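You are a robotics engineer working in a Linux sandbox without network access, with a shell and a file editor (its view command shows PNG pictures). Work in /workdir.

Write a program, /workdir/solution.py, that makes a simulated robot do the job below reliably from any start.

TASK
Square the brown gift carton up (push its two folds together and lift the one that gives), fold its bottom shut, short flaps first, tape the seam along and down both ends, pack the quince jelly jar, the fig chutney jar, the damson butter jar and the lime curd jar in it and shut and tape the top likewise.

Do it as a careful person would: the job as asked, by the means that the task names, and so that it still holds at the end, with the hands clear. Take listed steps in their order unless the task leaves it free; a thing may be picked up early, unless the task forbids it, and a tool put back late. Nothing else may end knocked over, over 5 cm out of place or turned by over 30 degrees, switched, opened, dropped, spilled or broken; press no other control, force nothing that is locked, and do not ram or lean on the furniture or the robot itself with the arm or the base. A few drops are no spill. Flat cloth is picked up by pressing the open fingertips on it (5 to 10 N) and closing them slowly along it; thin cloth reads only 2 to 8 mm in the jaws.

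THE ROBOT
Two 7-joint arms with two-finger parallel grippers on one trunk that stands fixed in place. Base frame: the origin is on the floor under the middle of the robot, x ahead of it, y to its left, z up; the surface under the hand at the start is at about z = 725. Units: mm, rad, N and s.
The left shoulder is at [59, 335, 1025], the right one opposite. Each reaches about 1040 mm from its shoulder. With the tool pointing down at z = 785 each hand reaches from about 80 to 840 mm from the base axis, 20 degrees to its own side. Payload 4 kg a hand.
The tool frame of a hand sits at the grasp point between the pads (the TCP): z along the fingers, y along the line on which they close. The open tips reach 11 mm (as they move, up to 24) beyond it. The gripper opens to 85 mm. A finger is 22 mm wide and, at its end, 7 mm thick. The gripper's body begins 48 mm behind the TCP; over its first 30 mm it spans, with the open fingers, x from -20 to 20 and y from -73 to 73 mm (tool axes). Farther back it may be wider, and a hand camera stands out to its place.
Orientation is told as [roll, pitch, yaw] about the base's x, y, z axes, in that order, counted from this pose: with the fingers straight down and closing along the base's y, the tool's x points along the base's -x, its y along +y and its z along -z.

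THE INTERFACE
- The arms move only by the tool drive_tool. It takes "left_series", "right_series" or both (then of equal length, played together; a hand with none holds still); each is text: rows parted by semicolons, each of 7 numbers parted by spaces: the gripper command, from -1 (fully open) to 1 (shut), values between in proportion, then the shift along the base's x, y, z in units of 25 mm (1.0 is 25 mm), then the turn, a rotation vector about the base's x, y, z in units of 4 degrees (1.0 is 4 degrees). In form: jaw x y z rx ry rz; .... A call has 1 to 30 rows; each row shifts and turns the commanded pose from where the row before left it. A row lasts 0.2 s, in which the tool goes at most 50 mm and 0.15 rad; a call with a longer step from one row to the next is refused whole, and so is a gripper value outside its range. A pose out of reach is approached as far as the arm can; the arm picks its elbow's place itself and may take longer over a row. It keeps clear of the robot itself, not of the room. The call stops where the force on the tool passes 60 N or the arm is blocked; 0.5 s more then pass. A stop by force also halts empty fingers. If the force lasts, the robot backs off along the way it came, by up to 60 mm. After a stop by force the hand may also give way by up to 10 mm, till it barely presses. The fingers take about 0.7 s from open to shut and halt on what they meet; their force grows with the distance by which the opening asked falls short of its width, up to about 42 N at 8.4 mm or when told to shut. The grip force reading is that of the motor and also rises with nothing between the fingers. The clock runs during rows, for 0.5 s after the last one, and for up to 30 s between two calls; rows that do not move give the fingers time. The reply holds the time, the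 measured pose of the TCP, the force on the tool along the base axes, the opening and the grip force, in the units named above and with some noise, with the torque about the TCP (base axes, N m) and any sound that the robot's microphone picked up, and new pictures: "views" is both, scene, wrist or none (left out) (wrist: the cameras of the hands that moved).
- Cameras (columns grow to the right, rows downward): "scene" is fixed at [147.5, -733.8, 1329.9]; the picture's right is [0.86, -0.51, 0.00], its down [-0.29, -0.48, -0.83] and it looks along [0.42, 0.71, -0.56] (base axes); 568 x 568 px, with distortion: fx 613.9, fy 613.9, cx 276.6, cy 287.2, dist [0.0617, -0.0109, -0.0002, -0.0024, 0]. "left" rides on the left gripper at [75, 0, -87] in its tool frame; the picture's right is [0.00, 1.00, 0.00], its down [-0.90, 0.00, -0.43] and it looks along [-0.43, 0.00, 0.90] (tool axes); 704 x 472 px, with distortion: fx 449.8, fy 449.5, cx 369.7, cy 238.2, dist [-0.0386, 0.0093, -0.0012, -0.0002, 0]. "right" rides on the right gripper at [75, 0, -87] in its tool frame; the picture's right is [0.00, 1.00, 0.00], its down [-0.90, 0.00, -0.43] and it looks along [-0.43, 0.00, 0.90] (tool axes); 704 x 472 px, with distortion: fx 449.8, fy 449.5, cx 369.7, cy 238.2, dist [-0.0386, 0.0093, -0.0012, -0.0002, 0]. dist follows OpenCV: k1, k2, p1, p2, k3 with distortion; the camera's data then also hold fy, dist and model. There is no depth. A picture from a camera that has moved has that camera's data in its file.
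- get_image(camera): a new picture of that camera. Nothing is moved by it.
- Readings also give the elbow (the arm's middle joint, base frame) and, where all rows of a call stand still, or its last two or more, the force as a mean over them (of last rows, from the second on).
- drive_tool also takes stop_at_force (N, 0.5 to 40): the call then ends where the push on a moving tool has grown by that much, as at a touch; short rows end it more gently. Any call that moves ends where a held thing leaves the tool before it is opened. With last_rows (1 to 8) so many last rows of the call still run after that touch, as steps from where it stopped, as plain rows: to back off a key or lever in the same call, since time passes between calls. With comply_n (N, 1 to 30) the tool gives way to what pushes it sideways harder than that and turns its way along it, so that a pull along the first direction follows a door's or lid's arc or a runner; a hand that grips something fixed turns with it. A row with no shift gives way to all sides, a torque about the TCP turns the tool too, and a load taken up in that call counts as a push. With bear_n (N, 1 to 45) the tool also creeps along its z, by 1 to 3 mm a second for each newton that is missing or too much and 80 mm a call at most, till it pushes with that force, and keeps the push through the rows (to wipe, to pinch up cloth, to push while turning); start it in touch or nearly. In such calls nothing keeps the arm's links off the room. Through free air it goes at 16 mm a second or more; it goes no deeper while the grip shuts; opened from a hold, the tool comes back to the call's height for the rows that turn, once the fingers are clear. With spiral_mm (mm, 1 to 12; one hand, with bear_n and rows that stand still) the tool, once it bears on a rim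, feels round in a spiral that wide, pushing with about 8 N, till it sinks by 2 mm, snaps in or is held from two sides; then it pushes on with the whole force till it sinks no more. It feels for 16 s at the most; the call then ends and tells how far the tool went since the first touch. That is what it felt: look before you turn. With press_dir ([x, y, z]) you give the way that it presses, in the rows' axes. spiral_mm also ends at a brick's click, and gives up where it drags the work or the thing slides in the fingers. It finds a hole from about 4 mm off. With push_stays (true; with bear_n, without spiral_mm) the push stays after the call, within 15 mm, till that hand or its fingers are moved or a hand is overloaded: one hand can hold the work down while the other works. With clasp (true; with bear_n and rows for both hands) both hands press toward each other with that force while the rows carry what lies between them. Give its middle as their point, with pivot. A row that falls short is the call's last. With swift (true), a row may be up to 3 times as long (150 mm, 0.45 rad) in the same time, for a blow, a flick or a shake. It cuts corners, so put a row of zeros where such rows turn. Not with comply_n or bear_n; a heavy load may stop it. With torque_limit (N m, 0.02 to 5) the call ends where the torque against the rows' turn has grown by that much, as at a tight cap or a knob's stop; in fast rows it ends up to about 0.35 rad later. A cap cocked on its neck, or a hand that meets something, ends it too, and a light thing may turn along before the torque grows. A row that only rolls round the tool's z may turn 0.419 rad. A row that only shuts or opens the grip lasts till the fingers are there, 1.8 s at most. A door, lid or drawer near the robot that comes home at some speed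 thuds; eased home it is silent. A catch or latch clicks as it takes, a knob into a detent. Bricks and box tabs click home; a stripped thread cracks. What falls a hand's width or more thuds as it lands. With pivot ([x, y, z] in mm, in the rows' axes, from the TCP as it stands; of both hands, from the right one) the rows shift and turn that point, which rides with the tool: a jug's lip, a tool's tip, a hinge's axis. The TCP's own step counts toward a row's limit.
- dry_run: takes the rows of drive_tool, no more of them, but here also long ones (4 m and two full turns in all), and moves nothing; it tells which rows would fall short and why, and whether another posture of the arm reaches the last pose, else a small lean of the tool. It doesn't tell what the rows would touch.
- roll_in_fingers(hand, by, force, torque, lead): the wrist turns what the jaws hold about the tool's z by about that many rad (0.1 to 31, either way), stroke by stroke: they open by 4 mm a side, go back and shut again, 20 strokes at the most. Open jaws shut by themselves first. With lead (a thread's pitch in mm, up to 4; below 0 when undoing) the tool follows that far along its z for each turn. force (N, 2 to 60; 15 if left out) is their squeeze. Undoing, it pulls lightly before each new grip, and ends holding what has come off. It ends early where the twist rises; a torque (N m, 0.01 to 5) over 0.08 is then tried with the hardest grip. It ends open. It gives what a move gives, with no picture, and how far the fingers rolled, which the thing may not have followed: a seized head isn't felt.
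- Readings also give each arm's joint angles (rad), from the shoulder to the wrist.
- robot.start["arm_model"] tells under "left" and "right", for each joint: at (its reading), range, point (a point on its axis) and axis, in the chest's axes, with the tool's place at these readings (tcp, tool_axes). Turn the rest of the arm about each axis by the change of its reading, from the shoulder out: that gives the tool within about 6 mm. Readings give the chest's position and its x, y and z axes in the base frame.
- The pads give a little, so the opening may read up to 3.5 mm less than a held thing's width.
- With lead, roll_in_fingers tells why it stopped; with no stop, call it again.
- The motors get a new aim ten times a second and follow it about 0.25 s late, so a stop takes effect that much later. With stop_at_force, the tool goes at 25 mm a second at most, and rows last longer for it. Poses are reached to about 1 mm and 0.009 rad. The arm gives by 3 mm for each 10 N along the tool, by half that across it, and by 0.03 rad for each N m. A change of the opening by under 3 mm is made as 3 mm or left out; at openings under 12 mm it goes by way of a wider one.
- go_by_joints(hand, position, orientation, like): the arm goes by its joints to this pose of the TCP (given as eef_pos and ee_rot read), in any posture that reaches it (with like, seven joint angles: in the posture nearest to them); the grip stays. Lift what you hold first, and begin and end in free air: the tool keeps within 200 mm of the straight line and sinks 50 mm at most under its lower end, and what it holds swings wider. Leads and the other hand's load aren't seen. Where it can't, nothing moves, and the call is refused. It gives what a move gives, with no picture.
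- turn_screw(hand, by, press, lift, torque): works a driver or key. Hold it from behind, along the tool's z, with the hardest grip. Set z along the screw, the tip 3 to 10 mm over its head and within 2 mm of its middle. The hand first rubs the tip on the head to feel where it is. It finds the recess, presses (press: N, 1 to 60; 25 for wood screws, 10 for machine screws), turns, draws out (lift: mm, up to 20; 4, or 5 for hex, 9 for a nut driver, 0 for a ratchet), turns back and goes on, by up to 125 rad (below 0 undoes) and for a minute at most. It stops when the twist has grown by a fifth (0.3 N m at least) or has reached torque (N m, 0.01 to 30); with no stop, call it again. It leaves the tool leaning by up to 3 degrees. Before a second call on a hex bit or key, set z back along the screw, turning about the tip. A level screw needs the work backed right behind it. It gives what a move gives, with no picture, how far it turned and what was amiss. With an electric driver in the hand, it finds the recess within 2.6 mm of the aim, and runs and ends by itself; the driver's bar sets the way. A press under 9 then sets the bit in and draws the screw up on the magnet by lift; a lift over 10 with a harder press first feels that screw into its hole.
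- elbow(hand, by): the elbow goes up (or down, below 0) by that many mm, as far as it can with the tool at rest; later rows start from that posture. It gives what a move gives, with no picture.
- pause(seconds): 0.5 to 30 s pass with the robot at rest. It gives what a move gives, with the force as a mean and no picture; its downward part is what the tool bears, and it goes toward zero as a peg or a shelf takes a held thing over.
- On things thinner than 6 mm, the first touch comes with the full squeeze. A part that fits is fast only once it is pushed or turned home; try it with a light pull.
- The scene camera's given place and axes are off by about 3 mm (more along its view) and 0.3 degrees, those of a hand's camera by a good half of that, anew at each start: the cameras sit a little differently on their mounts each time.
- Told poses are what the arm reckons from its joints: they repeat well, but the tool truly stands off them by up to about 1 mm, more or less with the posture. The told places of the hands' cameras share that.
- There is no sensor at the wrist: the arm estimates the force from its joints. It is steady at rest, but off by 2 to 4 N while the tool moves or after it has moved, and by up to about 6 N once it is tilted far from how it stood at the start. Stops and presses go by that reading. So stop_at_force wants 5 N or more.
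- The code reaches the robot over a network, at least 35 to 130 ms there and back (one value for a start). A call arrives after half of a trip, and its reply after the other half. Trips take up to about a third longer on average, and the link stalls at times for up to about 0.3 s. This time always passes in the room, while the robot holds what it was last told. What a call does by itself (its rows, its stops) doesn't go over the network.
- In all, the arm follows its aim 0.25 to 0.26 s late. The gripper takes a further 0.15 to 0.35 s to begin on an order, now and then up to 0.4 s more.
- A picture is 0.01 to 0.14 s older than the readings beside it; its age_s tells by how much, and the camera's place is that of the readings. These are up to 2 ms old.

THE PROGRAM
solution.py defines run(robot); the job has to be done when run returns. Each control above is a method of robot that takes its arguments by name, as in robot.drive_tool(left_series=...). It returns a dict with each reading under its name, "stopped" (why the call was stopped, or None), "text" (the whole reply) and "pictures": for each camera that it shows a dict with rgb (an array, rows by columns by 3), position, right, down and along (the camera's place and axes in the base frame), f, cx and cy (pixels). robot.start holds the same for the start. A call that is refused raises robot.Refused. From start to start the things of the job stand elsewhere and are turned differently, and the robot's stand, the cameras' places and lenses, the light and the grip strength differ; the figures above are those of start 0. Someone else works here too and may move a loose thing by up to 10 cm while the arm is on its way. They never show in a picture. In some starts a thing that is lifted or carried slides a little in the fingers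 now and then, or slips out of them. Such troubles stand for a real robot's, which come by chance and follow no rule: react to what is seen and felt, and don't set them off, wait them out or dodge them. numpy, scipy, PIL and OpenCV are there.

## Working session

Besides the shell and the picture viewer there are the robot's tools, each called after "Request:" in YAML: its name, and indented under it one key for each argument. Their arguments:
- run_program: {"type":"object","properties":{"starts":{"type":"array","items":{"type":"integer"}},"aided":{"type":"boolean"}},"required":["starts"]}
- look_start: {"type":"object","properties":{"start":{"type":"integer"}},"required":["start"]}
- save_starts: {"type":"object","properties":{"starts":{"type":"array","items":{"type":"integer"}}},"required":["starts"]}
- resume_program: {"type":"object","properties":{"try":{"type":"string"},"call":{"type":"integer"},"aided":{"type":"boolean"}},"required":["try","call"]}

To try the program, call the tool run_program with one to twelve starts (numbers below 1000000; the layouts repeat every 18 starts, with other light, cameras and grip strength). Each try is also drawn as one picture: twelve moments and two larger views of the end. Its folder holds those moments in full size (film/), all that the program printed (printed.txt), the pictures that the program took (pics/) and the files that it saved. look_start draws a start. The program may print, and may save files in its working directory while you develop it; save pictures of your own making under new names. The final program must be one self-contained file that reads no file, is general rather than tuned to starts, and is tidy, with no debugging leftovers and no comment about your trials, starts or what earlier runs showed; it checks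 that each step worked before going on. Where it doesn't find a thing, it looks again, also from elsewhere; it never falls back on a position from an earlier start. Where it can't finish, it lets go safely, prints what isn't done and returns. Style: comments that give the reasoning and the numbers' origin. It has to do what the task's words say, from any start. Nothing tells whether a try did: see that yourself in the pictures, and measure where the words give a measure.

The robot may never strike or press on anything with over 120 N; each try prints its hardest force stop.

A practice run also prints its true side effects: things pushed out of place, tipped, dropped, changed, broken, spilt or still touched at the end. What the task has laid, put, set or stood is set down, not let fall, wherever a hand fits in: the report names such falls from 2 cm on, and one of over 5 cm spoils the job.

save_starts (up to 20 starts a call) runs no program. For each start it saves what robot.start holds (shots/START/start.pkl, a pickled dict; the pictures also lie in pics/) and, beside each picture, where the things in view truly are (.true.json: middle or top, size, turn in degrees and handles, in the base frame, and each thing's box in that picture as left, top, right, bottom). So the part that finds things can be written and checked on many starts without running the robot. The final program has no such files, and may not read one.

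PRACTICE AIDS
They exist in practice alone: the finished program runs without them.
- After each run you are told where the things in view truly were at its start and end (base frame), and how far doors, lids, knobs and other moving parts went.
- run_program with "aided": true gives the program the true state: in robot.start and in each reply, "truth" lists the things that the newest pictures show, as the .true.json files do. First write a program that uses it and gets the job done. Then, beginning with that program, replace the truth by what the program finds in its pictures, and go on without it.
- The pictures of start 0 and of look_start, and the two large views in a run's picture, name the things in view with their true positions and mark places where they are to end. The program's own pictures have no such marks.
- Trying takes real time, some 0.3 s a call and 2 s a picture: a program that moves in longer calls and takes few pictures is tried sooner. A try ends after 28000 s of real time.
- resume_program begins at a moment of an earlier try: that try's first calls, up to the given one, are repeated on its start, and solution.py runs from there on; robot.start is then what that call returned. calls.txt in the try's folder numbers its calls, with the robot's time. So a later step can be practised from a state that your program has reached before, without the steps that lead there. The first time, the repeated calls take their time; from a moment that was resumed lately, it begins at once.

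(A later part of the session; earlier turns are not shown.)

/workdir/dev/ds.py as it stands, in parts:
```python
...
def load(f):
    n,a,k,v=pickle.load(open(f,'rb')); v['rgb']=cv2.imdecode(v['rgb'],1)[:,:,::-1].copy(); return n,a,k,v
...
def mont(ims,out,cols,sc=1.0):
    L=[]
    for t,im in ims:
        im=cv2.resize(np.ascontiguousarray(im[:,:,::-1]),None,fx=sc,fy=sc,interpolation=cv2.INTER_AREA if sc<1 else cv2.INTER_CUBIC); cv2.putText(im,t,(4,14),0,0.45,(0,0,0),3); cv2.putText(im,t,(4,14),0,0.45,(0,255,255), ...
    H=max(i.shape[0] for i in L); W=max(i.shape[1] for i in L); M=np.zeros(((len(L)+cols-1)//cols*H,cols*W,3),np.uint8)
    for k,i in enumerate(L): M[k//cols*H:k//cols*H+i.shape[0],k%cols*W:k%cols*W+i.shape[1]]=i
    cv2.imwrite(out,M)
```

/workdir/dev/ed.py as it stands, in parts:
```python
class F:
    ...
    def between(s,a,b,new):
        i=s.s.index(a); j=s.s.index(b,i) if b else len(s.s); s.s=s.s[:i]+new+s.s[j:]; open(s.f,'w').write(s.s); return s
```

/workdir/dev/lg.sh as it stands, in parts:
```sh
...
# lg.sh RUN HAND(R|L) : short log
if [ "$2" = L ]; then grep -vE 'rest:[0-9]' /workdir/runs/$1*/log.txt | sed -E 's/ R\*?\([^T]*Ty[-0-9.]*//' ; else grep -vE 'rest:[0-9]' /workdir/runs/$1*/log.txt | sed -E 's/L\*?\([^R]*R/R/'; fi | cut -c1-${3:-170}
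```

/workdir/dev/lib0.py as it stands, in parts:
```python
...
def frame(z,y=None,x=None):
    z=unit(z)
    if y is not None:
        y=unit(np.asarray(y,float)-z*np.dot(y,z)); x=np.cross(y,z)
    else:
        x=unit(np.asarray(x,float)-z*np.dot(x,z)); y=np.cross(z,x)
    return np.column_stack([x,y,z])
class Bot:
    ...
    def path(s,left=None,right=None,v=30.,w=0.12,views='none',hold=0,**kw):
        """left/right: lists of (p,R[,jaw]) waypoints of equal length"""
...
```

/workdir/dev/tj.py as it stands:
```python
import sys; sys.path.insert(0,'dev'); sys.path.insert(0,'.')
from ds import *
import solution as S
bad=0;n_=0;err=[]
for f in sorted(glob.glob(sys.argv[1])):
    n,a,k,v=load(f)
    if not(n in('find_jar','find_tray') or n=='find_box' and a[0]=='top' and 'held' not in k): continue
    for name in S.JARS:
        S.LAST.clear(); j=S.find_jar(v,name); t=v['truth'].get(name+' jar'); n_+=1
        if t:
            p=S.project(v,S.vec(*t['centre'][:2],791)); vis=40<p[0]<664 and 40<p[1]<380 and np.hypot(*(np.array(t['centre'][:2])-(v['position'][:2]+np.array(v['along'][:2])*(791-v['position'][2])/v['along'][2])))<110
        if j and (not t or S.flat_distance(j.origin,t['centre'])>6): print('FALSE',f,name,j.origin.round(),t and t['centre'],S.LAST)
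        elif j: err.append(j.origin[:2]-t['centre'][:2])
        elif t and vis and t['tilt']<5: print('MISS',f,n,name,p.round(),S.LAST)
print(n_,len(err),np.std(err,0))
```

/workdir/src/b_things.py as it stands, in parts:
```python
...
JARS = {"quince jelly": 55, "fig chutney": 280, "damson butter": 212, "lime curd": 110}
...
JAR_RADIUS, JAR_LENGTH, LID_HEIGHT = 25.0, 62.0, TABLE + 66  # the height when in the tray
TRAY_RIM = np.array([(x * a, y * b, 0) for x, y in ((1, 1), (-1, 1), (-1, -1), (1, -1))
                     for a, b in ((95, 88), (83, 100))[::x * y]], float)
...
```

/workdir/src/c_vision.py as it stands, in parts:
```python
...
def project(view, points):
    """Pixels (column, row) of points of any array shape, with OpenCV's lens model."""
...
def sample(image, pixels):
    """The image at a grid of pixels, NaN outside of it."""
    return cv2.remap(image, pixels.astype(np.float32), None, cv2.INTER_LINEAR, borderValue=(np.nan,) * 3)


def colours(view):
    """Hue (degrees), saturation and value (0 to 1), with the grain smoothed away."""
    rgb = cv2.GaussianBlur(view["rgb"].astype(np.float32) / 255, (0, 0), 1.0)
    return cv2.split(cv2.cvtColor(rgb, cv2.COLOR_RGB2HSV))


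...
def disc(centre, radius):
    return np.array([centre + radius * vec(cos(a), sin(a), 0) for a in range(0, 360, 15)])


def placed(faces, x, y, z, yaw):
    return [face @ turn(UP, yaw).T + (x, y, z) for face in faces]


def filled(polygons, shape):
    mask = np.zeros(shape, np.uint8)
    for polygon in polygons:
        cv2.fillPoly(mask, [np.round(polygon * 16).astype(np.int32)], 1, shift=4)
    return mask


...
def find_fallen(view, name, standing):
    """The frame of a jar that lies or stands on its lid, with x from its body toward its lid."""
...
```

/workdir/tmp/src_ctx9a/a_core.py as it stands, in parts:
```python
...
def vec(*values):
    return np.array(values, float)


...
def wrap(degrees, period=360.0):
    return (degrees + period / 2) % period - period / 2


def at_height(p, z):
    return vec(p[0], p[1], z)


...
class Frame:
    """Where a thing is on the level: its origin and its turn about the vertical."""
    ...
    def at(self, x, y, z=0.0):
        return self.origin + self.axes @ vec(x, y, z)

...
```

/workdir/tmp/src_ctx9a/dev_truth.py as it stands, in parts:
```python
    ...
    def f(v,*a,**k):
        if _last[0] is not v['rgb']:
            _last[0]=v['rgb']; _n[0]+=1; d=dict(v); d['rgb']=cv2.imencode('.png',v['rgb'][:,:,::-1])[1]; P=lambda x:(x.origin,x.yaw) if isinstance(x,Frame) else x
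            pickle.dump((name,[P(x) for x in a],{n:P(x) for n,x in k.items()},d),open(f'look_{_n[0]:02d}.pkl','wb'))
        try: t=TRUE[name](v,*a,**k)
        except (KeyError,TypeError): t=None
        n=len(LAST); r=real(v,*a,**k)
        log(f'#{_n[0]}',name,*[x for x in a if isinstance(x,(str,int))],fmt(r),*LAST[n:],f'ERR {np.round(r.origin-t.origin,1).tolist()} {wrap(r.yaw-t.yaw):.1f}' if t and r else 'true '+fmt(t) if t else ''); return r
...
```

```bash
cd /workdir && cat > dev/tq2.py <<'E'
import pickle,numpy as np,warnings; warnings.simplefilter('ignore')
R=pickle.load(open('tmp/tq.pkl','rb')); J={"quince jelly": 55, "fig chutney": 280, "damson butter": 212, "lime curd": 110}
w=lambda d:(d+180)%360-180
for name in J:
    for true in (True,False):
        r=[x for x in R if x['name']==name and x['true']==true and x['share']>0.5]
        if not r: continue
        q=lambda f:np.round(np.nanpercentile([f(x) for x in r],[0,1,5,50,95,99,100]),2).tolist()
        print(name,true,len(r)); print('  share',q(lambda x:x['share'])); print('  hue',q(lambda x:np.nanmedian(w(x['h']-J[name])))); print('  sat',q(lambda x:np.nanmedian(x['s']))); print('  val',q(lambda x:np.nanmedian(x['v']))); print('  lsat',q(lambda x:np.nanmedian(x['ls'])))
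E
python dev/tq2.py
```

```text
quince jelly True 451
  share [0.64, 0.68, 0.86, 1.0, 1.0, 1.0, 1.0]
  hue [-9.29, -8.41, -7.01, 2.79, 10.31, 12.13, 15.3]
  sat [0.02, 0.05, 0.07, 0.5, 0.7, 0.73, 0.75]
  val [0.7, 0.74, 0.84, 0.98, 1.0, 1.0, 1.0]
  lsat [0.01, 0.02, 0.02, 0.07, 0.15, 0.18, 0.22]
quince jelly False 218
  share [0.51, 0.51, 0.51, 0.56, 0.72, 0.77, 0.89]
  hue [-152.51, -66.11, -30.23, -5.85, 137.74, 145.48, 153.65]
  sat [0.0, 0.01, 0.02, 0.07, 0.61, 0.66, 0.68]
  val [0.45, 0.5, 0.52, 0.8, 1.0, 1.0, 1.0]
  lsat [0.0, 0.0, 0.01, 0.06, 0.61, 0.66, 0.68]
fig chutney True 462
  share [0.6, 0.69, 0.84, 1.0, 1.0, 1.0, 1.0]
  hue [-18.76, -18.33, -14.47, -9.93, -0.05, 5.9, 6.26]
  sat [0.37, 0.4, 0.42, 0.46, 0.52, 0.55, 0.56]
  val [0.39, 0.41, 0.49, 0.71, 0.95, 0.99, 0.99]
  lsat [0.0, 0.01, 0.01, 0.03, 0.09, 0.16, 0.17]
damson butter True 442
  share [0.51, 0.64, 0.84, 1.0, 1.0, 1.0, 1.0]
  hue [-19.79, -13.72, -11.99, 3.71, 6.41, 7.38, 8.18]
  sat [0.26, 0.28, 0.3, 0.57, 0.64, 0.66, 0.68]
  val [0.39, 0.53, 0.67, 0.88, 1.0, 1.0, 1.0]
  lsat [0.01, 0.01, 0.02, 0.05, 0.1, 0.17, 0.18]
damson butter False 26
  share [0.52, 0.52, 0.55, 0.64, 0.72, 0.73, 0.73]
  hue [-28.09, -27.61, -26.15, -25.5, -23.76, -23.76, -23.76]
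  sat [0.36, 0.36, 0.36, 0.42, 0.46, 0.46, 0.46]
  val [0.46, 0.46, 0.47, 0.59, 0.69, 0.71, 0.71]
  lsat [0.38, 0.38, 0.4, 0.43, 0.51, 0.51, 0.51]
lime curd True 387
  share [0.53, 0.57, 0.6, 1.0, 1.0, 1.0, 1.0]
  hue [-39.81, -11.5, -9.15, 0.06, 6.41, 12.02, 38.19]
  sat [0.02, 0.22, 0.27, 0.44, 0.48, 0.49, 0.49]
  val [0.37, 0.46, 0.59, 0.78, 0.98, 0.99, 1.0]
  lsat [0.0, 0.01, 0.02, 0.05, 0.11, 0.13, 0.19]
```

```bash
cd /workdir && cat > dev/tq2.py <<'E'
import pickle,numpy as np,warnings; warnings.simplefilter('ignore')
R=pickle.load(open('tmp/tq.pkl','rb')); J={"quince jelly": 55, "fig chutney": 280, "damson butter": 212, "lime curd": 110}
w=lambda d:(d+180)%360-180
def old(x): return x['share']>0.5 and np.mean(np.abs(w(x['h']-J[x['name']]))<22)>0.6 and np.mean(x['s'])>max(0.07,1.6*np.median(x['ls']))
def new(x):
    if x['name']=='quince jelly' and x['share']>0.78 and np.mean(x['v']>0.9)>0.8 and np.mean((x['s']<0.04)|(np.abs(w(x['h']-55))<22))>0.8 and np.median(x['s'])<0.15: return True
    return x['share']>0.5 and np.mean(np.abs(w(x['h']-J[x['name']]))<(16 if x['name']=='quince jelly' else 22))>0.6 and np.mean(x['s'])>max(0.07,1.6*np.median(x['ls']))
for x in R:
    if x['share']>0.5 and (new(x)!=x['true'] or old(x)!=x['true']) and (x['true'] or old(x) or new(x)):
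        print(x['f'][5:-4].replace('_start','s').replace('/look',''),x['name'][:4],'T' if x['true'] else 'F',int(old(x)),int(new(x)),x['o'][:2].round(),round(x['share'],2),'h',round(np.nanmedian(w(x['h']-J[x['name']]))),'s',round(float(np.nanmedian(x['s'])),2),'v',round(float(np.nanmedian(x['v'])),2),'ls',round(float(np.median(x['ls'])),2),x['tilt'])
E
python dev/tq2.py | grep -v '066s31.* T 0 1' | head -70
```

```text
051s15_01 dams T 0 0 [515. -42.] 1.0 h 4 s 0.63 v 0.98 ls nan 0
051s15_18 fig  T 0 0 [574.  67.] 0.89 h -14 s 0.52 v 0.79 ls nan 0
051s2_20 dams T 0 0 [449.  78.] 0.82 h 4 s 0.58 v 0.77 ls 0.1 0
051s2_20 lime T 0 0 [365.  62.] 0.85 h -5 s 0.49 v 0.67 ls nan 0
051s2_22 lime T 0 0 [363.  63.] 0.74 h -5 s 0.49 v 0.63 ls nan 0
051s30_17 fig  T 0 0 [576. 152.] 0.69 h -15 s 0.54 v 0.9 ls 0.0 0
055s0_33 lime T 0 0 [534.  36.] 0.88 h -7 s 0.32 v 0.87 ls nan 0
055s2_31 quin F 1 1 [724. -76.] 0.54 h 9 s 0.05 v 0.92 ls 0.02 0
055s2_32 dams T 0 0 [448.  78.] 0.83 h 4 s 0.58 v 0.82 ls 0.09 0
055s2_32 lime T 0 0 [365.  62.] 0.86 h -6 s 0.49 v 0.72 ls nan 0
055s2_35 lime T 0 0 [363.  63.] 0.79 h -5 s 0.48 v 0.73 ls nan 0
055s2_41 fig  T 0 0 [ 470. -162.] 0.6 h 2 s 0.42 v 0.71 ls nan 0
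055s2_44 dams T 0 0 [ 518. -203.] 0.9 h 3 s 0.55 v 0.72 ls nan 0
055s2_48 fig  T 0 0 [ 470. -162.] 0.6 h 2 s 0.42 v 0.73 ls nan 0
055s2_51 dams T 0 0 [ 518. -203.] 0.9 h 3 s 0.55 v 0.73 ls nan 0
055s2_55 fig  T 0 0 [ 470. -162.] 0.6 h 2 s 0.42 v 0.69 ls nan 0
055s2_58 dams T 0 0 [ 518. -202.] 0.9 h 3 s 0.55 v 0.77 ls nan 0
055s3_26 quin F 1 1 [ 664. -152.] 0.76 h 5 s 0.07 v 0.84 ls 0.06 0
055s3_27 quin F 1 1 [ 663. -152.] 0.67 h 5 s 0.07 v 0.79 ls 0.06 0
055s3_28 quin F 1 1 [ 663. -152.] 0.63 h 4 s 0.07 v 0.85 ls 0.06 0
055s3_30 quin F 1 1 [ 664. -152.] 0.66 h 5 s 0.07 v 0.83 ls 0.06 0
055s3_31 quin F 1 1 [ 663. -152.] 0.52 h 7 s 0.07 v 0.71 ls 0.06 0
055s3_32 lime T 0 0 [484. 106.] 0.94 h 0 s 0.47 v 0.73 ls nan 0
055s3_33 quin F 1 0 [ 664. -152.] 0.62 h 15 s 0.07 v 0.73 ls 0.06 0
055s3_34 quin F 1 1 [ 663. -152.] 0.53 h -5 s 0.1 v 0.85 ls 0.09 0
055s3_35 lime T 0 0 [483. 108.] 0.78 h 0 s 0.47 v 0.74 ls nan 0
055s3_36 quin F 1 1 [ 663. -152.] 0.51 h 8 s 0.07 v 0.72 ls 0.07 0
055s3_37 quin F 1 1 [ 663. -152.] 0.75 h -5 s 0.1 v 0.89 ls 0.09 0
055s3_39 quin F 1 1 [ 663. -152.] 0.72 h -4 s 0.1 v 0.88 ls 0.09 0
055s3_40 quin F 1 1 [ 664. -152.] 0.61 h -4 s 0.1 v 0.83 ls 0.09 0
056s25_28 fig  T 0 0 [533. 230.] 0.94 h -10 s 0.53 v 0.68 ls nan 0
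056s27_40 dams T 0 0 [647. 182.] 1.0 h -7 s 0.33 v 1.0 ls 0.02 0
056s27_42 dams T 0 0 [648. 182.] 0.92 h 3 s 0.51 v 0.91 ls nan 0
056s28_33 fig  T 0 0 [459. 163.] 0.97 h -19 s 0.56 v 0.7 ls nan 0
056s28_33 lime T 0 0 [370. 144.] 0.83 h 13 s 0.43 v 0.66 ls 0.02 0
056s29_25 quin F 1 0 [740. -25.] 0.51 h -12 s 0.03 v 0.99 ls 0.0 0
057s34_32 dams T 0 0 [640. 179.] 0.56 h 5 s 0.49 v 0.69 ls 0.16 0
057s35_36 quin F 1 1 [ 677. -150.] 0.53 h -11 s 0.13 v 0.89 ls 0.1 0
057s35_38 quin F 1 1 [ 679. -151.] 0.53 h -9 s 0.13 v 0.86 ls 0.11 0
057s35_46 quin F 1 1 [ 681. -150.] 0.56 h -7 s 0.12 v 0.81 ls 0.1 0
057s66_28 fig  T 0 0 [576. 151.] 0.77 h -13 s 0.52 v 0.51 ls 0.08 0
057s69_01 dams T 0 0 [515. -41.] 1.0 h 3 s 0.57 v 0.98 ls nan 0
057s69_29 fig  T 0 0 [575.  68.] 0.83 h -10 s 0.49 v 0.84 ls nan 0
057s69_31 fig  T 0 0 [575.  68.] 0.79 h -10 s 0.49 v 0.78 ls nan 0
057s73_28 dams T 0 0 [586.  40.] 0.81 h 1 s 0.4 v 0.97 ls nan 0
057s73_29 lime T 0 0 [500.  51.] 0.53 h 38 s 0.02 v 0.45 ls 0.01 0
057s73_31 dams T 0 0 [586.  40.] 0.89 h 0 s 0.4 v 0.93 ls nan 0
057s73_32 lime T 0 0 [506.  48.] 1.0 h 1 s 0.46 v 0.72 ls nan 0
057s73_33 dams T 0 0 [587.  41.] 0.78 h 4 s 0.57 v 0.81 ls nan 0
057s73_34 dams T 0 0 [586.  41.] 0.76 h 1 s 0.41 v 0.98 ls nan 0
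057s73_35 lime T 0 0 [500.  48.] 0.97 h 1 s 0.43 v 0.84 ls nan 0
057s77_29 dams T 0 0 [396. 199.] 0.92 h 3 s 0.58 v 0.98 ls nan 0
057s78_25 quin F 1 1 [ 711. -113.] 0.56 h -6 s 0.1 v 0.8 ls 0.08 0
057s78_29 dams T 0 0 [363. 168.] 0.94 h -1 s 0.56 v 1.0 ls nan 0
057s78_29 lime T 0 0 [449. 176.] 0.67 h 3 s 0.36 v 0.98 ls nan 0
059s69_01 dams T 0 0 [515. -41.] 1.0 h 3 s 0.57 v 0.98 ls nan 0
059s69_30 fig  T 0 0 [575.  68.] 0.83 h -10 s 0.49 v 0.78 ls nan 0
059s69_36 lime T 0 0 [489.  41.] 0.78 h 0 s 0.45 v 0.84 ls nan 0
059s78_35 dams T 0 0 [362. 168.] 0.94 h -1 s 0.57 v 1.0 ls nan 0
059s78_35 lime T 0 0 [449. 176.] 0.6 h 3 s 0.35 v 0.98 ls nan 0
060s122_01 quin F 1 0 [729.  77.] 0.57 h -15 s 0.04 v 0.96 ls 0.01 0
060s122_27 fig  T 0 0 [503.  46.] 0.95 h -5 s 0.42 v 0.88 ls 0.02 0
060s122_27 lime T 0 0 [591.  67.] 1.0 h -4 s 0.34 v 0.99 ls nan 0
060s122_43 lime T 0 0 [591.  67.] 0.97 h -3 s 0.35 v 0.92 ls nan 0
060s123_01 dams T 0 0 [515. -39.] 0.98 h 4 s 0.59 v 0.94 ls nan 0
060s124_30 lime T 0 0 [645.  95.] 0.54 h 9 s 0.08 v 0.68 ls 0.06 0
060s124_32 lime T 0 0 [646.  95.] 0.53 h 9 s 0.08 v 0.75 ls 0.06 0
064s123_01 dams T 0 0 [515. -39.] 1.0 h 4 s 0.59 v 0.94 ls nan 0
065s123_01 dams T 0 0 [515. -39.] 0.98 h 4 s 0.6 v 0.94 ls nan 0
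066s121_25 quin F 1 0 [ 706. -177.] 0.69 h -12 s 0.12 v 0.98 ls 0.04 0
```

```bash
cd /workdir && cat > dev/tq2.py <<'E'
import pickle,numpy as np,warnings; warnings.simplefilter('ignore')
R=pickle.load(open('tmp/tq.pkl','rb')); J={"quince jelly": 55, "fig chutney": 280, "damson butter": 212, "lime curd": 110}
w=lambda d:(d+180)%360-180
def new(x):
    if x['share']<=0.5: return False
    if np.median(x['s'])<0.2: return x['name']=='quince jelly' and x['share']>0.78 and np.mean((x['s']<0.04)|(np.abs(w(x['h']-55))<22))>0.7
    return np.mean(np.abs(w(x['h']-J[x['name']]))<22)>0.6 and np.median(x['s'])>1.6*np.median(x['ls'])
for x in R:
    if x['share']>0.5 and new(x)!=x['true'] and not np.isnan(x['s']).any():
        print(x['f'][5:-4].replace('_start','s').replace('/look',''),x['name'][:4],'T' if x['true'] else 'F',x['o'][:2].round(),round(x['share'],2),'h',round(np.nanmedian(w(x['h']-J[x['name']]))),'s',round(float(np.nanmedian(x['s'])),2),'v',round(float(np.nanmedian(x['v'])),2),'ls',round(float(np.median(x['ls'])),2),x['n'])
print(sorted(round(x['share'],2) for x in R if x['true'] and x['name']=='quince jelly' and np.median(x['s'])<0.2))
E
python dev/tq2.py | head -40
```

```text
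057s34_32 dams T [640. 179.] 0.56 h 5 s 0.49 v 0.69 ls 0.16 find_jar
057s73_29 lime T [500.  51.] 0.53 h 38 s 0.02 v 0.45 ls 0.01 find_jar
060s124_30 lime T [645.  95.] 0.54 h 9 s 0.08 v 0.68 ls 0.06 find_jar
060s124_32 quin T [549. 173.] 0.69 h 15 s 0.12 v 0.99 ls 0.02 find_jar
060s124_32 lime T [646.  95.] 0.53 h 9 s 0.08 v 0.75 ls 0.06 find_jar
066s27_35 dams T [646. 175.] 0.51 h 3 s 0.28 v 0.39 ls 0.17 find_jar
066s31_31 quin T [428. 276.] 0.76 h 9 s 0.05 v 0.95 ls 0.03 find_jar
066s31_66 quin T [428. 277.] 0.68 h 9 s 0.05 v 0.93 ls 0.03 find_jar
066s31_78 quin T [427. 277.] 0.74 h 10 s 0.05 v 0.93 ls 0.03 find_jar
066s31_90 quin T [428. 277.] 0.66 h 11 s 0.05 v 0.86 ls 0.03 find_jar
066s34_30 lime T [648.  92.] 0.54 h -40 s 0.11 v 0.37 ls 0.09 find_jar
066s34_33 dams T [640. 180.] 0.58 h 5 s 0.51 v 0.74 ls 0.1 find_jar
[0.5, 0.66, 0.68, 0.69, 0.74, 0.76, 0.79, 0.79, 0.8, 0.83, 0.85, 0.85, 0.86, 0.86, 0.86, 0.88, 0.88, 0.88, 0.88, 0.88, 0.88, 0.88, 0.88, 0.88, 0.89, 0.9, 0.9, 0.9, 0.9, 0.9, 0.9, 0.92, 0.92, 0.92, 0.93, 0.93, 0.93, 0.93, 0.93, 0.94, 0.94, 0.94, 0.94, 0.94, 0.95, 0.95, 0.95, 0.95, 0.96, 0.96, 0.97, 0.97, 0.97, 0.97, 0.98, 0.98, 0.98, 0.98, 0.98, 0.99, 0.99, 0.99, 0.99, 1.0, 1.0, 1.0, 1.0, 1.0, 1.0, 1.0, 1.0]
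```

```bash
cd /workdir && cp -r src tmp/src_ctx10a && cat dev/ed.py && python - <<'E'
exec(open('/workdir/dev/ed.py').read())
r=F('c_vision.py')
r('''        if share > least and plausible(frame := Frame((x, y, z), wrap(yaw))):
            return frame
''','''        frame = Frame((x, y, z), wrap(yaw))
        frame.share = share
        if share > least and plausible(frame):
            return frame
''')
r.between('''        """A ring of the lid's colour round a white label; in bright light the colour is pale."""''','''    faces = [disc(vec(0, 0, z), JAR_RADIUS) for z in (-1, -9)]''','''        """A ring of the lid's colour round a white label. Glare can turn the yellow lid white,
        and then only its whole outline tells it from a patch of paper."""
        ring, label = project(view, np.array([disc(lid.origin, 21), disc(lid.origin, 7)]))[:, None]
        tinted, depth = np.abs(wrap(sample(hue, ring) - JARS[name])) < 22, sample(saturation, ring)
        if name == "quince jelly" and np.median(depth) < 0.2:
            return lid.share > 0.78 and np.mean(tinted | (depth < 0.04)) > 0.7
        return np.mean(tinted) > 0.6 and np.median(depth) > max(0.12, 1.6 * np.median(sample(saturation, label)))

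''')
E
sed -n '/^def find_jar/,/^def find_fallen/p' src/c_vision.py; ./mk.sh '' && python dev/tj.py 'runs/066*/look_*.pkl' | tail -20
```

```text
class F:
    def __init__(s,f): s.f='/workdir/src/'+f; s.s=open(s.f).read()
    def __call__(s,a,b):
        assert s.s.count(a)==1,(s.s.count(a),a); s.s=s.s.replace(a,b); open(s.f,'w').write(s.s); return s
    def between(s,a,b,new):
        i=s.s.index(a); j=s.s.index(b,i) if b else len(s.s); s.s=s.s[:i]+new+s.s[j:]; open(s.f,'w').write(s.s); return s
def find_jar(view, name):
    hue, saturation, _ = colours(view)

    def is_lid(lid):
        """A ring of the lid's colour round a white label. Glare can turn the yellow lid white,
        and then only its whole outline tells it from a patch of paper."""
        ring, label = project(view, np.array([disc(lid.origin, 21), disc(lid.origin, 7)]))[:, None]
        tinted, depth = np.abs(wrap(sample(hue, ring) - JARS[name])) < 22, sample(saturation, ring)
        if name == "quince jelly" and np.median(depth) < 0.2:
            return lid.share > 0.78 and np.mean(tinted | (depth < 0.04)) > 0.7
        return np.mean(tinted) > 0.6 and np.median(depth) > max(0.12, 1.6 * np.median(sample(saturation, label)))

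    faces = [disc(vec(0, 0, z), JAR_RADIUS) for z in (-1, -9)]
    return locate(view, lid_shade(view, name), faces, LID_HEIGHT, [0], 0.5, is_lid)


def find_fallen(view, name, standing):
MISS runs/066_start27/look_51.pkl find_box lime curd [316. 234.] [0.0, 0.0, 0.0, 0.0]
MISS runs/066_start3/look_51.pkl find_box quince jelly [373. 277.] [0.27, 0.73, 0.26, 0.46]
MISS runs/066_start3/look_51.pkl find_box fig chutney [374. 194.] [0.0, 0.0, 0.0, 0.0]
MISS runs/066_start3/look_51.pkl find_box damson butter [424. 237.] [0.15, 0.15, 0.0, 0.0]
MISS runs/066_start3/look_51.pkl find_box lime curd [321. 235.] [0.0, 0.0, 0.0, 0.0]
MISS runs/066_start3/look_60.pkl find_box quince jelly [371. 275.] [0.25, 0.62, 0.43, 0.42]
MISS runs/066_start3/look_60.pkl find_box fig chutney [371. 193.] [0.0, 0.0, 0.0, 0.0]
MISS runs/066_start3/look_60.pkl find_box damson butter [421. 235.] [0.0, 0.0, 0.0, 0.0]
MISS runs/066_start3/look_60.pkl find_box lime curd [319. 234.] [0.0, 0.0, 0.0, 0.0]
MISS runs/066_start31/look_31.pkl find_jar quince jelly [370. 122.] [0.76, 0.37, 0.63, 0.53]
MISS runs/066_start31/look_90.pkl find_jar quince jelly [373. 121.] [0.66, 0.52, 0.58, 0.46]
MISS runs/066_start34/look_49.pkl find_box quince jelly [374. 273.] [0.4, 0.29, 0.26, 0.23]
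MISS runs/066_start34/look_49.pkl find_box fig chutney [372. 195.] [0.0, 0.0, 0.0, 0.0]
MISS runs/066_start34/look_49.pkl find_box damson butter [425. 235.] [0.0, 0.0, 0.0, 0.0]
MISS runs/066_start34/look_49.pkl find_box lime curd [322. 234.] [0.0, 0.0, 0.0, 0.0]
MISS runs/066_start78/look_49.pkl find_box quince jelly [375. 271.] [0.25, 0.61, 0.61, 0.4]
MISS runs/066_start78/look_49.pkl find_box fig chutney [374. 193.] [0.0, 0.0, 0.0, 0.0]
MISS runs/066_start78/look_49.pkl find_box damson butter [426. 232.] [0.0, 0.0, 0.0, 0.0]
MISS runs/066_start78/look_49.pkl find_box lime curd [327. 232.] [0.0, 0.0, 0.0, 0.0]
840 478 [1.26763049 1.5844658 ]
```

```bash
cd /workdir && grep -H -B1 -E 'left the tool|heard: .*thud' runs/0[4-6]*/log.txt | grep -E ' (pack|set_jar_down|take_gun|roll_tape|roll|put_gun_back|stand_up|set_down):' | grep -vE '^runs/0(58|61|62|63|65)' | sed -E 's/runs\///; s/\/log.txt//; s/ F[-0-9,]+//g' | cut -c1-210 | tail -40; cat dev/tail_drop.py
```

```text
055_start2-[339] 828 pack:1281 L*(363,63,786) w50.0 R(480,-430,1080) w85.2 Ty-0.39
055_start2:[340] 830 pack:1300 L*(363,63,924) w45.2 R(480,-430,1080) w85.2 Ty-0.38 stopped in row 5 (left hand): the held thing left the tool; the commanded pose is now the measured one
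056_start25-[426] 1008 put_gun_back:1165 L(404,-74,914) w0.0 R*(434,-433,863) w22.0 Ty-0.04
056_start25:[427] 1010 put_gun_back:1166 L(404,-74,915) w0.0 R*(417,-433,830) w0.0 Ty-0.29 stopped in row 8 (right hand): the held thing left the tool; the commanded pose is now the measured one
056_start27:[140] 337 take_gun:1148 L(409,-203,919) w50.8 R*(516,-415,896) w0.0 Ty-0.02 stopped in row 29 (right hand): the held thing left the tool; the commanded pose is now the measured one
056_start34:[281] 630 take_gun:1148 L(398,-193,918) w50.9 R*(558,-419,938) w0.0 Ty0.04 stopped in row 30 (right hand): the held thing left the tool; the commanded pose is now the measured one
057_start69-[263] 649 pack:1340 L*(601,-15,778) w49.6 R(480,-430,1080) w85.2 Ty0.01
057_start69:[264] 650 pack:1359 L*(602,-15,907) w45.0 R(480,-430,1080) w85.2 Ty0.03 stopped in row 4 (left hand): the held thing left the tool; the commanded pose is now the measured one
057_start78:[386] 921 take_gun:1162 L(416,-203,851) w48.8 R*(438,-568,796) w0.0 Ty-0.35 stopped in row 11 (right hand): the held thing left the tool; the commanded pose is now the measured one
060_start123-[141] 334 take_gun:1225 L(407,-221,915) w51.4 R*(418,-536,985) w22.0 Ty0.64
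060_start123:[142] 336 take_gun:1225 L(407,-222,920) w50.8 R*(499,-424,1049) w0.0 Ty0.41 heard: thud stopped in row 8 (right hand): the held thing left the tool; the commanded pose is now the measured one
060_start2:[161] 374 roll_tape:1271 L(423,-204,920) w49.6 R*(673,-272,1138) w0.0 Ty-0.08 heard: thud stopped in row 8 (right hand): the held thing left the tool; the commanded pose is now the measured one
066_start123:[141] 333 take_gun:1287 L(409,-221,920) w50.8 R*(408,-536,840) w0.0 Ty0.48 stopped in row 21 (right hand): the held thing left the tool; the commanded pose is now the measured one
066_start2-[208] 458 put_gun_back:1305 L(413,-75,982) w0.0 R*(451,-399,1130) w22.0 Ty0.02
066_start2:[209] 461 put_gun_back:1307 L(413,-75,982) w0.0 R*(486,-525,983) w22.0 Ty0.25 heard: thud
066_start27-[206] 446 put_gun_back:1311 L(414,-75,982) w0.0 R*(514,-415,869) w22.0 Ty0.54
066_start27:[207] 448 put_gun_back:1311 L(414,-75,982) w0.0 R*(514,-415,865) w0.0 Ty0.13 stopped in row 2 (right hand): the held thing left the tool; the commanded pose is now the measured one
import random
def snap(job,tag,hand='left',at=None,yaw=90,tilt=25):
    a=job.arms; v=a.look(hand,at,yaw,tilt); d=dict(v); d['rgb']=cv2.imencode('.png',v['rgb'][:,:,::-1])[1]; _n[0]+=1
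    pickle.dump(('lying',[tag],{},d),open(f'look_{_n[0]:02d}.pkl','wb')); return v['truth']
def run(robot):
    job=Job(dev(robot)); a=job.arms; random.seed(int(robot.start['left_eef_pos'][0]*10))
    job.rest(90,-90)
    T=snap(job,'all',at=vec(500,110,1250)); mid=vec(*T['yellow jar tray']['centre']); up={n:T[n+' jar']['centre'] for n in JARS}
    for rnd in range(4):
        for name in JARS:
            if name not in up: continue
            yaw=PACKING[name][2]; a.rest('left',yaw); axes=turn(UP,yaw)@turn(EY,-8)@DOWN; take=at_height(up[name],LID_HEIGHT-13)
            a.go('left',(take+110*UP,axes,72),(take+50*UP,axes))
            if a.go('left',(take,axes),stop_at_force=12) or not 46<a.grip('left',45)<53:
                print('miss',name); a.grip('left',72); a.shift('left',150*UP); del up[name]; continue
            h=random.uniform(20,70)
            try: a.go('left',(take+h*UP,None),(at_height(take,990),None,56))
            except Trouble as t: print(t)
            a.wait(3); a.rest('left',90)
            T=snap(job,name,at=at_height(mid,1300)); j=T.get(name+' jar')
            print(rnd,name[:4],f'h{h:.0f}',j and (np.round(vec(*j['centre'])-take)[:2].tolist(),j['centre'][2],j.get('tilt')))
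            for n in list(up):
                j=T.get(n+' jar')
                if j and not j.get('tilt'): up[n]=j['centre']
                else: del up[n]
    for n in JARS:
        j=T.get(n+' jar')
        if j and j.get('tilt'):
            print(j)
            for yaw,z in((90,1100),(270,1000)):
                a.rest('left',yaw); snap(job,n,at=at_height(j['centre'],z),yaw=yaw)
```

```bash
cd /workdir && cat dev/tf.py && python dev/tf.py 'runs/058*/look_*.pkl' | tail -50; python - <<'E'
import pickle,glob
s=pickle.load(open(sorted(glob.glob('/workdir/shots/*/start.pkl'))[0],'rb'))
for h in ('left','right'): print([j['range'] for j in s['arm_model'][h]['joints']] if 'joints' in s['arm_model'][h] else s['arm_model'][h].keys())
E
```

```text
exec(open('/workdir/dev/ds.py').read()); exec(open('/workdir/src/a_core.py').read()); exec(open('/workdir/src/b_things.py').read()); exec(open('/workdir/src/c_vision.py').read())
V=len(sys.argv)>2; bad=[]; n=0
for kind in('lying','find_tray','find_fallen'):
  for tag,a,k,v in looks(kind,sys.argv[1]):
    T=v['truth']
    if not T: continue
    st={m:at_height(T[m+' jar']['centre'],LID_HEIGHT) for m in JARS if m+' jar' in T and T[m+' jar'].get('tilt',0)<20}
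    for name in JARS:
        j=T.get(name+' jar'); LAST.clear(); f=find_fallen(v,name,[p for m,p in st.items() if m!=name]); n+=1
        if j and name not in st:
            e=None if f is None else np.round(f.origin-j['centre'])[:2]; dy=None if f is None else round(wrap(f.yaw-j['yaw']+90))
            ok=f is not None and np.hypot(*e)<7 and (j['tilt']>150 or abs(dy)<12)
            if V or not ok: print(tag,name[:4],'tilt',j['tilt'],LAST,e,dy,'off',round(flat_distance(v['position'],j['centre'])),'z',round(v['position'][2]))
        elif f is not None: print(tag,name[:4],'FALSE',LAST,np.round(f.origin),'standing at',st.get(name))
print(n)
058s101_11 quin tilt 90 [0.71] [ 1. -2.] 179 off 19 z 1300
058s101_11 lime tilt 90 [0.72] [ 3. -1.] 177 off 175 z 1300
058s101_12 lime tilt 90 [0.72] [ 3. -1.] 177 off 174 z 1300
058s101_13 fig  tilt 90 [0.73] [ 6. -1.] -17 off 107 z 1100
058s101_13 dams tilt 90 [0.75] [4. 8.] -4 off 112 z 1100
058s101_13 lime tilt 90 [0.72] [4. 2.] 174 off 178 z 1100
058s101_14 fig  tilt 90 [0.73] [ 5. -0.] -23 off 107 z 1000
058s101_14 lime tilt 90 [0.58] [-11.   4.] 177 off 178 z 1000
058s101_15 quin tilt 90 [0.76] [-5. -3.] -36 off 107 z 1099
058s101_15 lime tilt 90 [0.7] [ 2. -1.] 173 off 114 z 1099
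058s101_16 quin tilt 90 [0.37] None None off 106 z 1001
058s101_16 lime tilt 90 [0.39] None None off 114 z 1001
058s101_17 fig  tilt 90 [0.73] [ 7. -2.] 3 off 73 z 1099
058s101_17 lime tilt 90 [0.69] [ 2. -2.] 168 off 188 z 1099
058s101_18 quin tilt 90 [0.74] [-3.  1.] 14 off 110 z 1000
058s101_18 fig  tilt 90 [0.73] [ 3. -5.] -47 off 72 z 1000
058s101_18 lime tilt 90 [0.0] None None off 187 z 1000
058s101_19 quin tilt 90 [0.75] [-14.   7.] 116 off 178 z 1100
058s101_19 dams tilt 90 [0.0] None None off 188 z 1100
058s101_19 lime tilt 90 [0.7] [ 4. -0.] -180 off 2 z 1100
058s101_20 quin tilt 90 [0.76] [-14.   7.] 130 off 110 z 1044
058s101_20 dams tilt 90 [0.77] [-1.  7.] 6 off 105 z 1044
058s101_20 lime tilt 90 [0.69] [0. 1.] 176 off 85 z 1044
058s102_04 lime FALSE [0.7] [432. 152. 754.] standing at [509. 209. 791.]
058s102_08 lime FALSE [0.65] [428. 149. 754.] standing at [510. 204. 791.]
058s102_09 lime FALSE [0.68] [428. 149. 754.] standing at [510. 203. 791.]
058s102_10 lime FALSE [0.58] [429. 146. 754.] standing at [510. 203. 791.]
058s102_13 lime FALSE [0.69] [433. 144. 754.] standing at [511. 202. 791.]
058s103_12 dams tilt 117 [0.64] [2. 8.] 155 off 113 z 1300
058s103_13 dams tilt 117 [0.67] [1. 4.] 130 off 112 z 1299
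058s103_13 lime tilt 90 [0.61] [-0. -4.] 178 off 59 z 1299
058s103_14 dams tilt 117 [0.7] [2. 4.] 126 off 112 z 1300
058s103_14 lime tilt 90 [0.68] [ 0. -4.] 179 off 59 z 1300
058s103_15 dams tilt 117 [0.69] [1. 4.] 124 off 112 z 1300
058s103_15 lime tilt 90 [0.65] [-1. -4.] 178 off 58 z 1300
058s103_16 dams tilt 117 [0.62] [10.  4.] 141 off 229 z 1100
058s103_16 lime tilt 90 [0.68] [ 4. -3.] -162 off 212 z 1100
058s103_17 dams tilt 117 [0.0] None None off 229 z 1000
058s103_17 lime tilt 90 [0.0] None None off 212 z 1000
058s103_18 dams tilt 117 [0.75] [1. 4.] 118 off 1 z 1100
058s103_18 lime tilt 90 [0.71] [-1. -8.] -175 off 75 z 1100
058s103_19 quin tilt 180 [0.0] None None off 230 z 1001
058s103_19 dams tilt 117 [0.73] [3. 7.] 114 off 1 z 1001
058s103_19 lime tilt 90 [0.7] [-2. -8.] -161 off 75 z 1001
058s103_20 dams tilt 117 [0.63] [3. 6.] 116 off 75 z 1101
058s103_20 lime tilt 90 [0.71] [-0. -4.] 180 off 0 z 1101
058s103_21 quin tilt 180 [0.0] None None off 213 z 1000
058s103_21 dams tilt 117 [0.67] [-2.  8.] -145 off 75 z 1000
058s103_21 lime tilt 90 [0.71] [ 1. -1.] 180 off 0 z 1000
280
dict_keys(['at', 'range', 'point', 'axis', 'slides', 'tcp', 'tool_axes'])
dict_keys(['at', 'range', 'point', 'axis', 'slides', 'tcp', 'tool_axes'])
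```

```bash
cd /workdir && python - <<'E'
import pickle,glob
s=pickle.load(open(sorted(glob.glob('/workdir/shots/*/start.pkl'))[0],'rb'))
print(s['arm_model']['left']['range'])
E
cat > dev/tf2.py <<'E'
exec(open('/workdir/dev/ds.py').read()); exec(open('/workdir/src/a_core.py').read()); exec(open('/workdir/src/b_things.py').read()); exec(open('/workdir/src/c_vision.py').read())
ims=[]
for a in sys.argv[1:]:
    r,s,n=a.split(':'); v=load(f'/workdir/runs/{r}_start{s}/look_{int(n):02d}.pkl')[3]; T=v['truth']; im=v['rgb'].copy()
    st={m:at_height(T[m+' jar']['centre'],LID_HEIGHT) for m in JARS if m+' jar' in T and T[m+' jar'].get('tilt',0)<20}
    for name in JARS:
        if name in st and name!='lime curd': continue
        f=find_fallen(v,name,[p for m,p in st.items() if m!=name])
        if f: p=project(v,np.array([f.origin,f.at(45,0)])).astype(int); cv2.arrowedLine(im,tuple(p[0]),tuple(p[1]),(255,0,0),1)
    c=np.clip(project(v,vec(*T['yellow jar tray']['centre'])).astype(int),(160,160),(544,312)); ims.append((a,im[c[1]-160:c[1]+160,c[0]-160:c[0]+160]))
mont(ims,'/workdir/tmp/m.png',3,1.4)
E
python dev/tf2.py 058:101:11 058:101:19 058:101:15 058:102:8 058:103:20 058:103:18
```

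```text
[[-3.05433, 3.05433], [-2.19911, 2.19911], [-3.05433, 3.05433], [0.03491, 2.53073], [-3.05433, 3.05433], [-2.04204, 2.04204], [-3.05433, 3.05433]]Traceback (most recent call last):
  File "/workdir/dev/tf2.py", line 10, in <module>
    c=np.clip(project(v,vec(*T['yellow jar tray']['centre'])).astype(int),(160,160),(544,312)); ims.append((a,im[c[1]-160:c[1]+160,c[0]-160:c[0]+160]))
                             ~^^^^^^^^^^^^^^^^^^^
KeyError: 'yellow jar tray'
```

View /workdir/tmp/m.png

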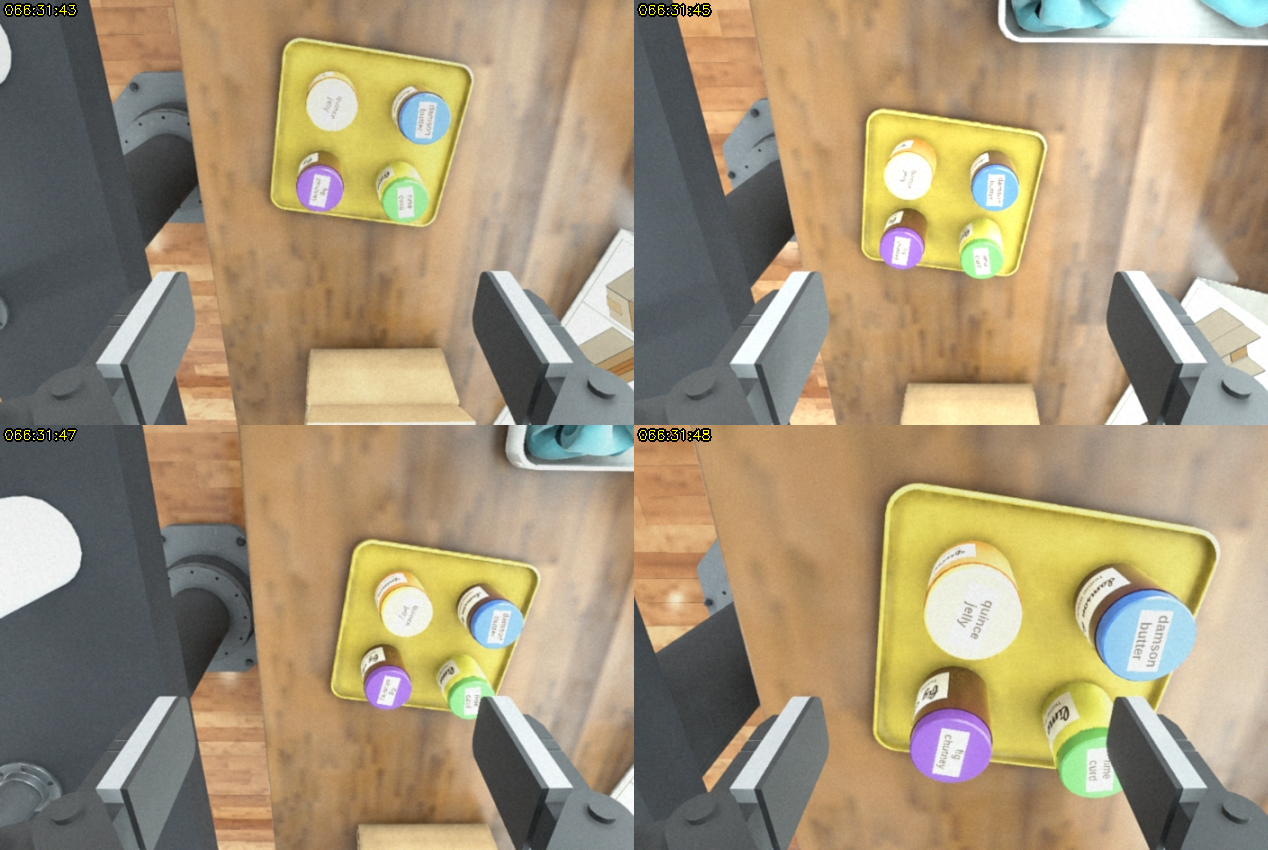

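```bash
cd /workdir && sed -i "s/vec(\*T\['yellow jar tray'\]\['centre'\])/np.mean([t['centre'] for n,t in T.items() if n.endswith(' jar')],0)/" dev/tf2.py && python dev/tf2.py 058:101:11 058:101:19 058:101:15 058:102:8 058:103:20 058:103:18
```

```text
(no output)
```

View /workdir/tmp/m.png

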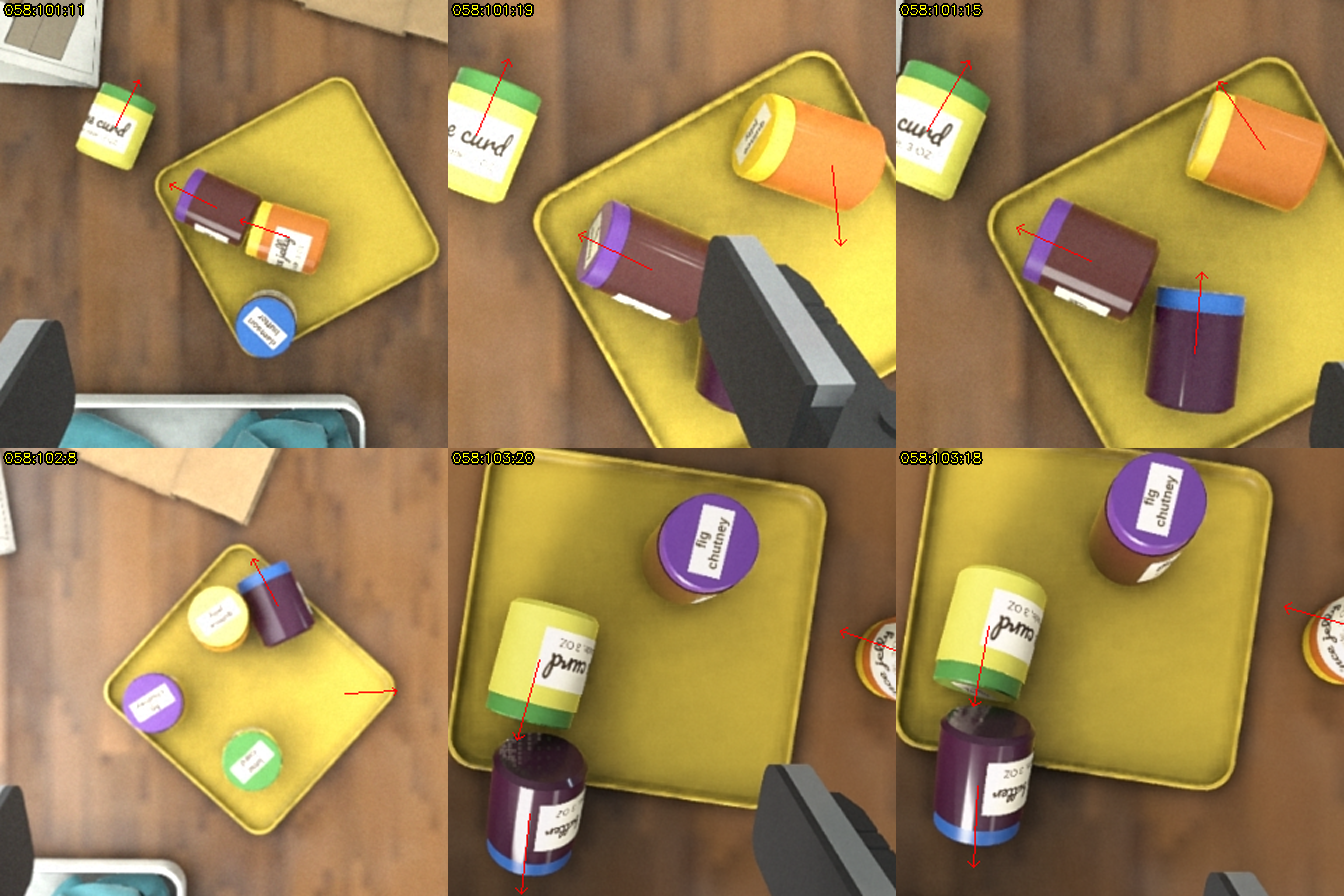

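```bash
cd /workdir && cat > /tmp/h.py <<'E'
exec(open('/workdir/dev/ds.py').read()); exec(open('/workdir/src/a_core.py').read()); exec(open('/workdir/src/b_things.py').read()); exec(open('/workdir/src/c_vision.py').read())
import random
fs=[]
for d in sorted(glob.glob('runs/05[5-8]*')+glob.glob('runs/06[06]*')):
    f=d+'/look_01.pkl'
    if not os.path.exists(f): continue
    v=load(f)[3]; T=v['truth']
    if 'yellow jar tray' not in T or 'lime curd jar' not in T: continue
    h,s,w=colours(v); t=T['yellow jar tray']; m=filled([project(v,placed([TRAY_RIM*0.9],*t['centre'],t['yaw'])[0])],h.shape)>0
    for n in JARS:
        if n+' jar' in T: m&=filled([project(v,disc(at_height(T[n+' jar']['centre'],z),32)) for z in (730,750,770,791)],h.shape)==0
    c=vec(*T['lime curd jar']['centre']); k=(filled([project(v,disc(at_height(c,z),24)) for z in (735,750,770)],h.shape)>0)&(filled([project(v,disc(at_height(c,z),28)) for z in (780,791)],h.shape)==0)&(s>0.3)
    print(d[5:],'tray',np.percentile(h[m],[50,99]).round().tolist(),np.median(s[m]).round(2),'lime',k.sum()>20 and (np.percentile(h[k],[25,50,75]).round().tolist(),float(np.median(s[k]).round(2))))
E
python /tmp/h.py | awk 'NR%2' | cut -c1-110
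```

```text
055_start0 tray [45.0, 46.0] 0.69 lime ([41.0, 42.0, 42.0], 0.4399999976158142)
055_start3 tray [48.0, 49.0] 0.65 lime False
056_start26 tray [48.0, 51.0] 0.6 lime False
056_start28 tray [53.0, 54.0] 0.56 lime ([59.0, 64.0, 66.0], 0.46000000834465027)
056_start31 tray [50.0, 52.0] 0.63 lime False
056_start34 tray [48.0, 50.0] 0.59 lime ([45.0, 47.0, 48.0], 0.4399999976158142)
057_start31 tray [50.0, 52.0] 0.63 lime False
057_start34 tray [48.0, 50.0] 0.59 lime ([46.0, 48.0, 49.0], 0.4399999976158142)
057_start66 tray [51.0, 52.0] 0.61 lime ([52.0, 53.0, 54.0], 0.6000000238418579)
057_start73 tray [47.0, 48.0] 0.63 lime False
057_start77 tray [46.0, 48.0] 0.64 lime ([41.0, 42.0, 45.0], 0.3400000035762787)
058_start100 tray [44.0, 44.0] 0.69 lime ([41.0, 43.0, 45.0], 0.38999998569488525)
058_start102 tray [47.0, 57.0] 0.61 lime ([46.0, 49.0, 50.0], 0.4000000059604645)
060_start120 tray [46.0, 47.0] 0.65 lime ([44.0, 47.0, 48.0], 0.6600000262260437)
060_start122 tray [45.0, 45.0] 0.67 lime ([45.0, 49.0, 52.0], 0.49000000953674316)
060_start124 tray [48.0, 55.0] 0.64 lime ([48.0, 50.0, 53.0], 0.4000000059604645)
060_start2 tray [45.0, 46.0] 0.69 lime ([46.0, 50.0, 51.0], 0.6899999976158142)
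066_start121 tray [44.0, 45.0] 0.67 lime False
066_start2 tray [45.0, 46.0] 0.69 lime ([45.0, 50.0, 51.0], 0.6899999976158142)
066_start3 tray [48.0, 49.0] 0.65 lime False
066_start34 tray [48.0, 50.0] 0.59 lime ([46.0, 48.0, 49.0], 0.4399999976158142)
```

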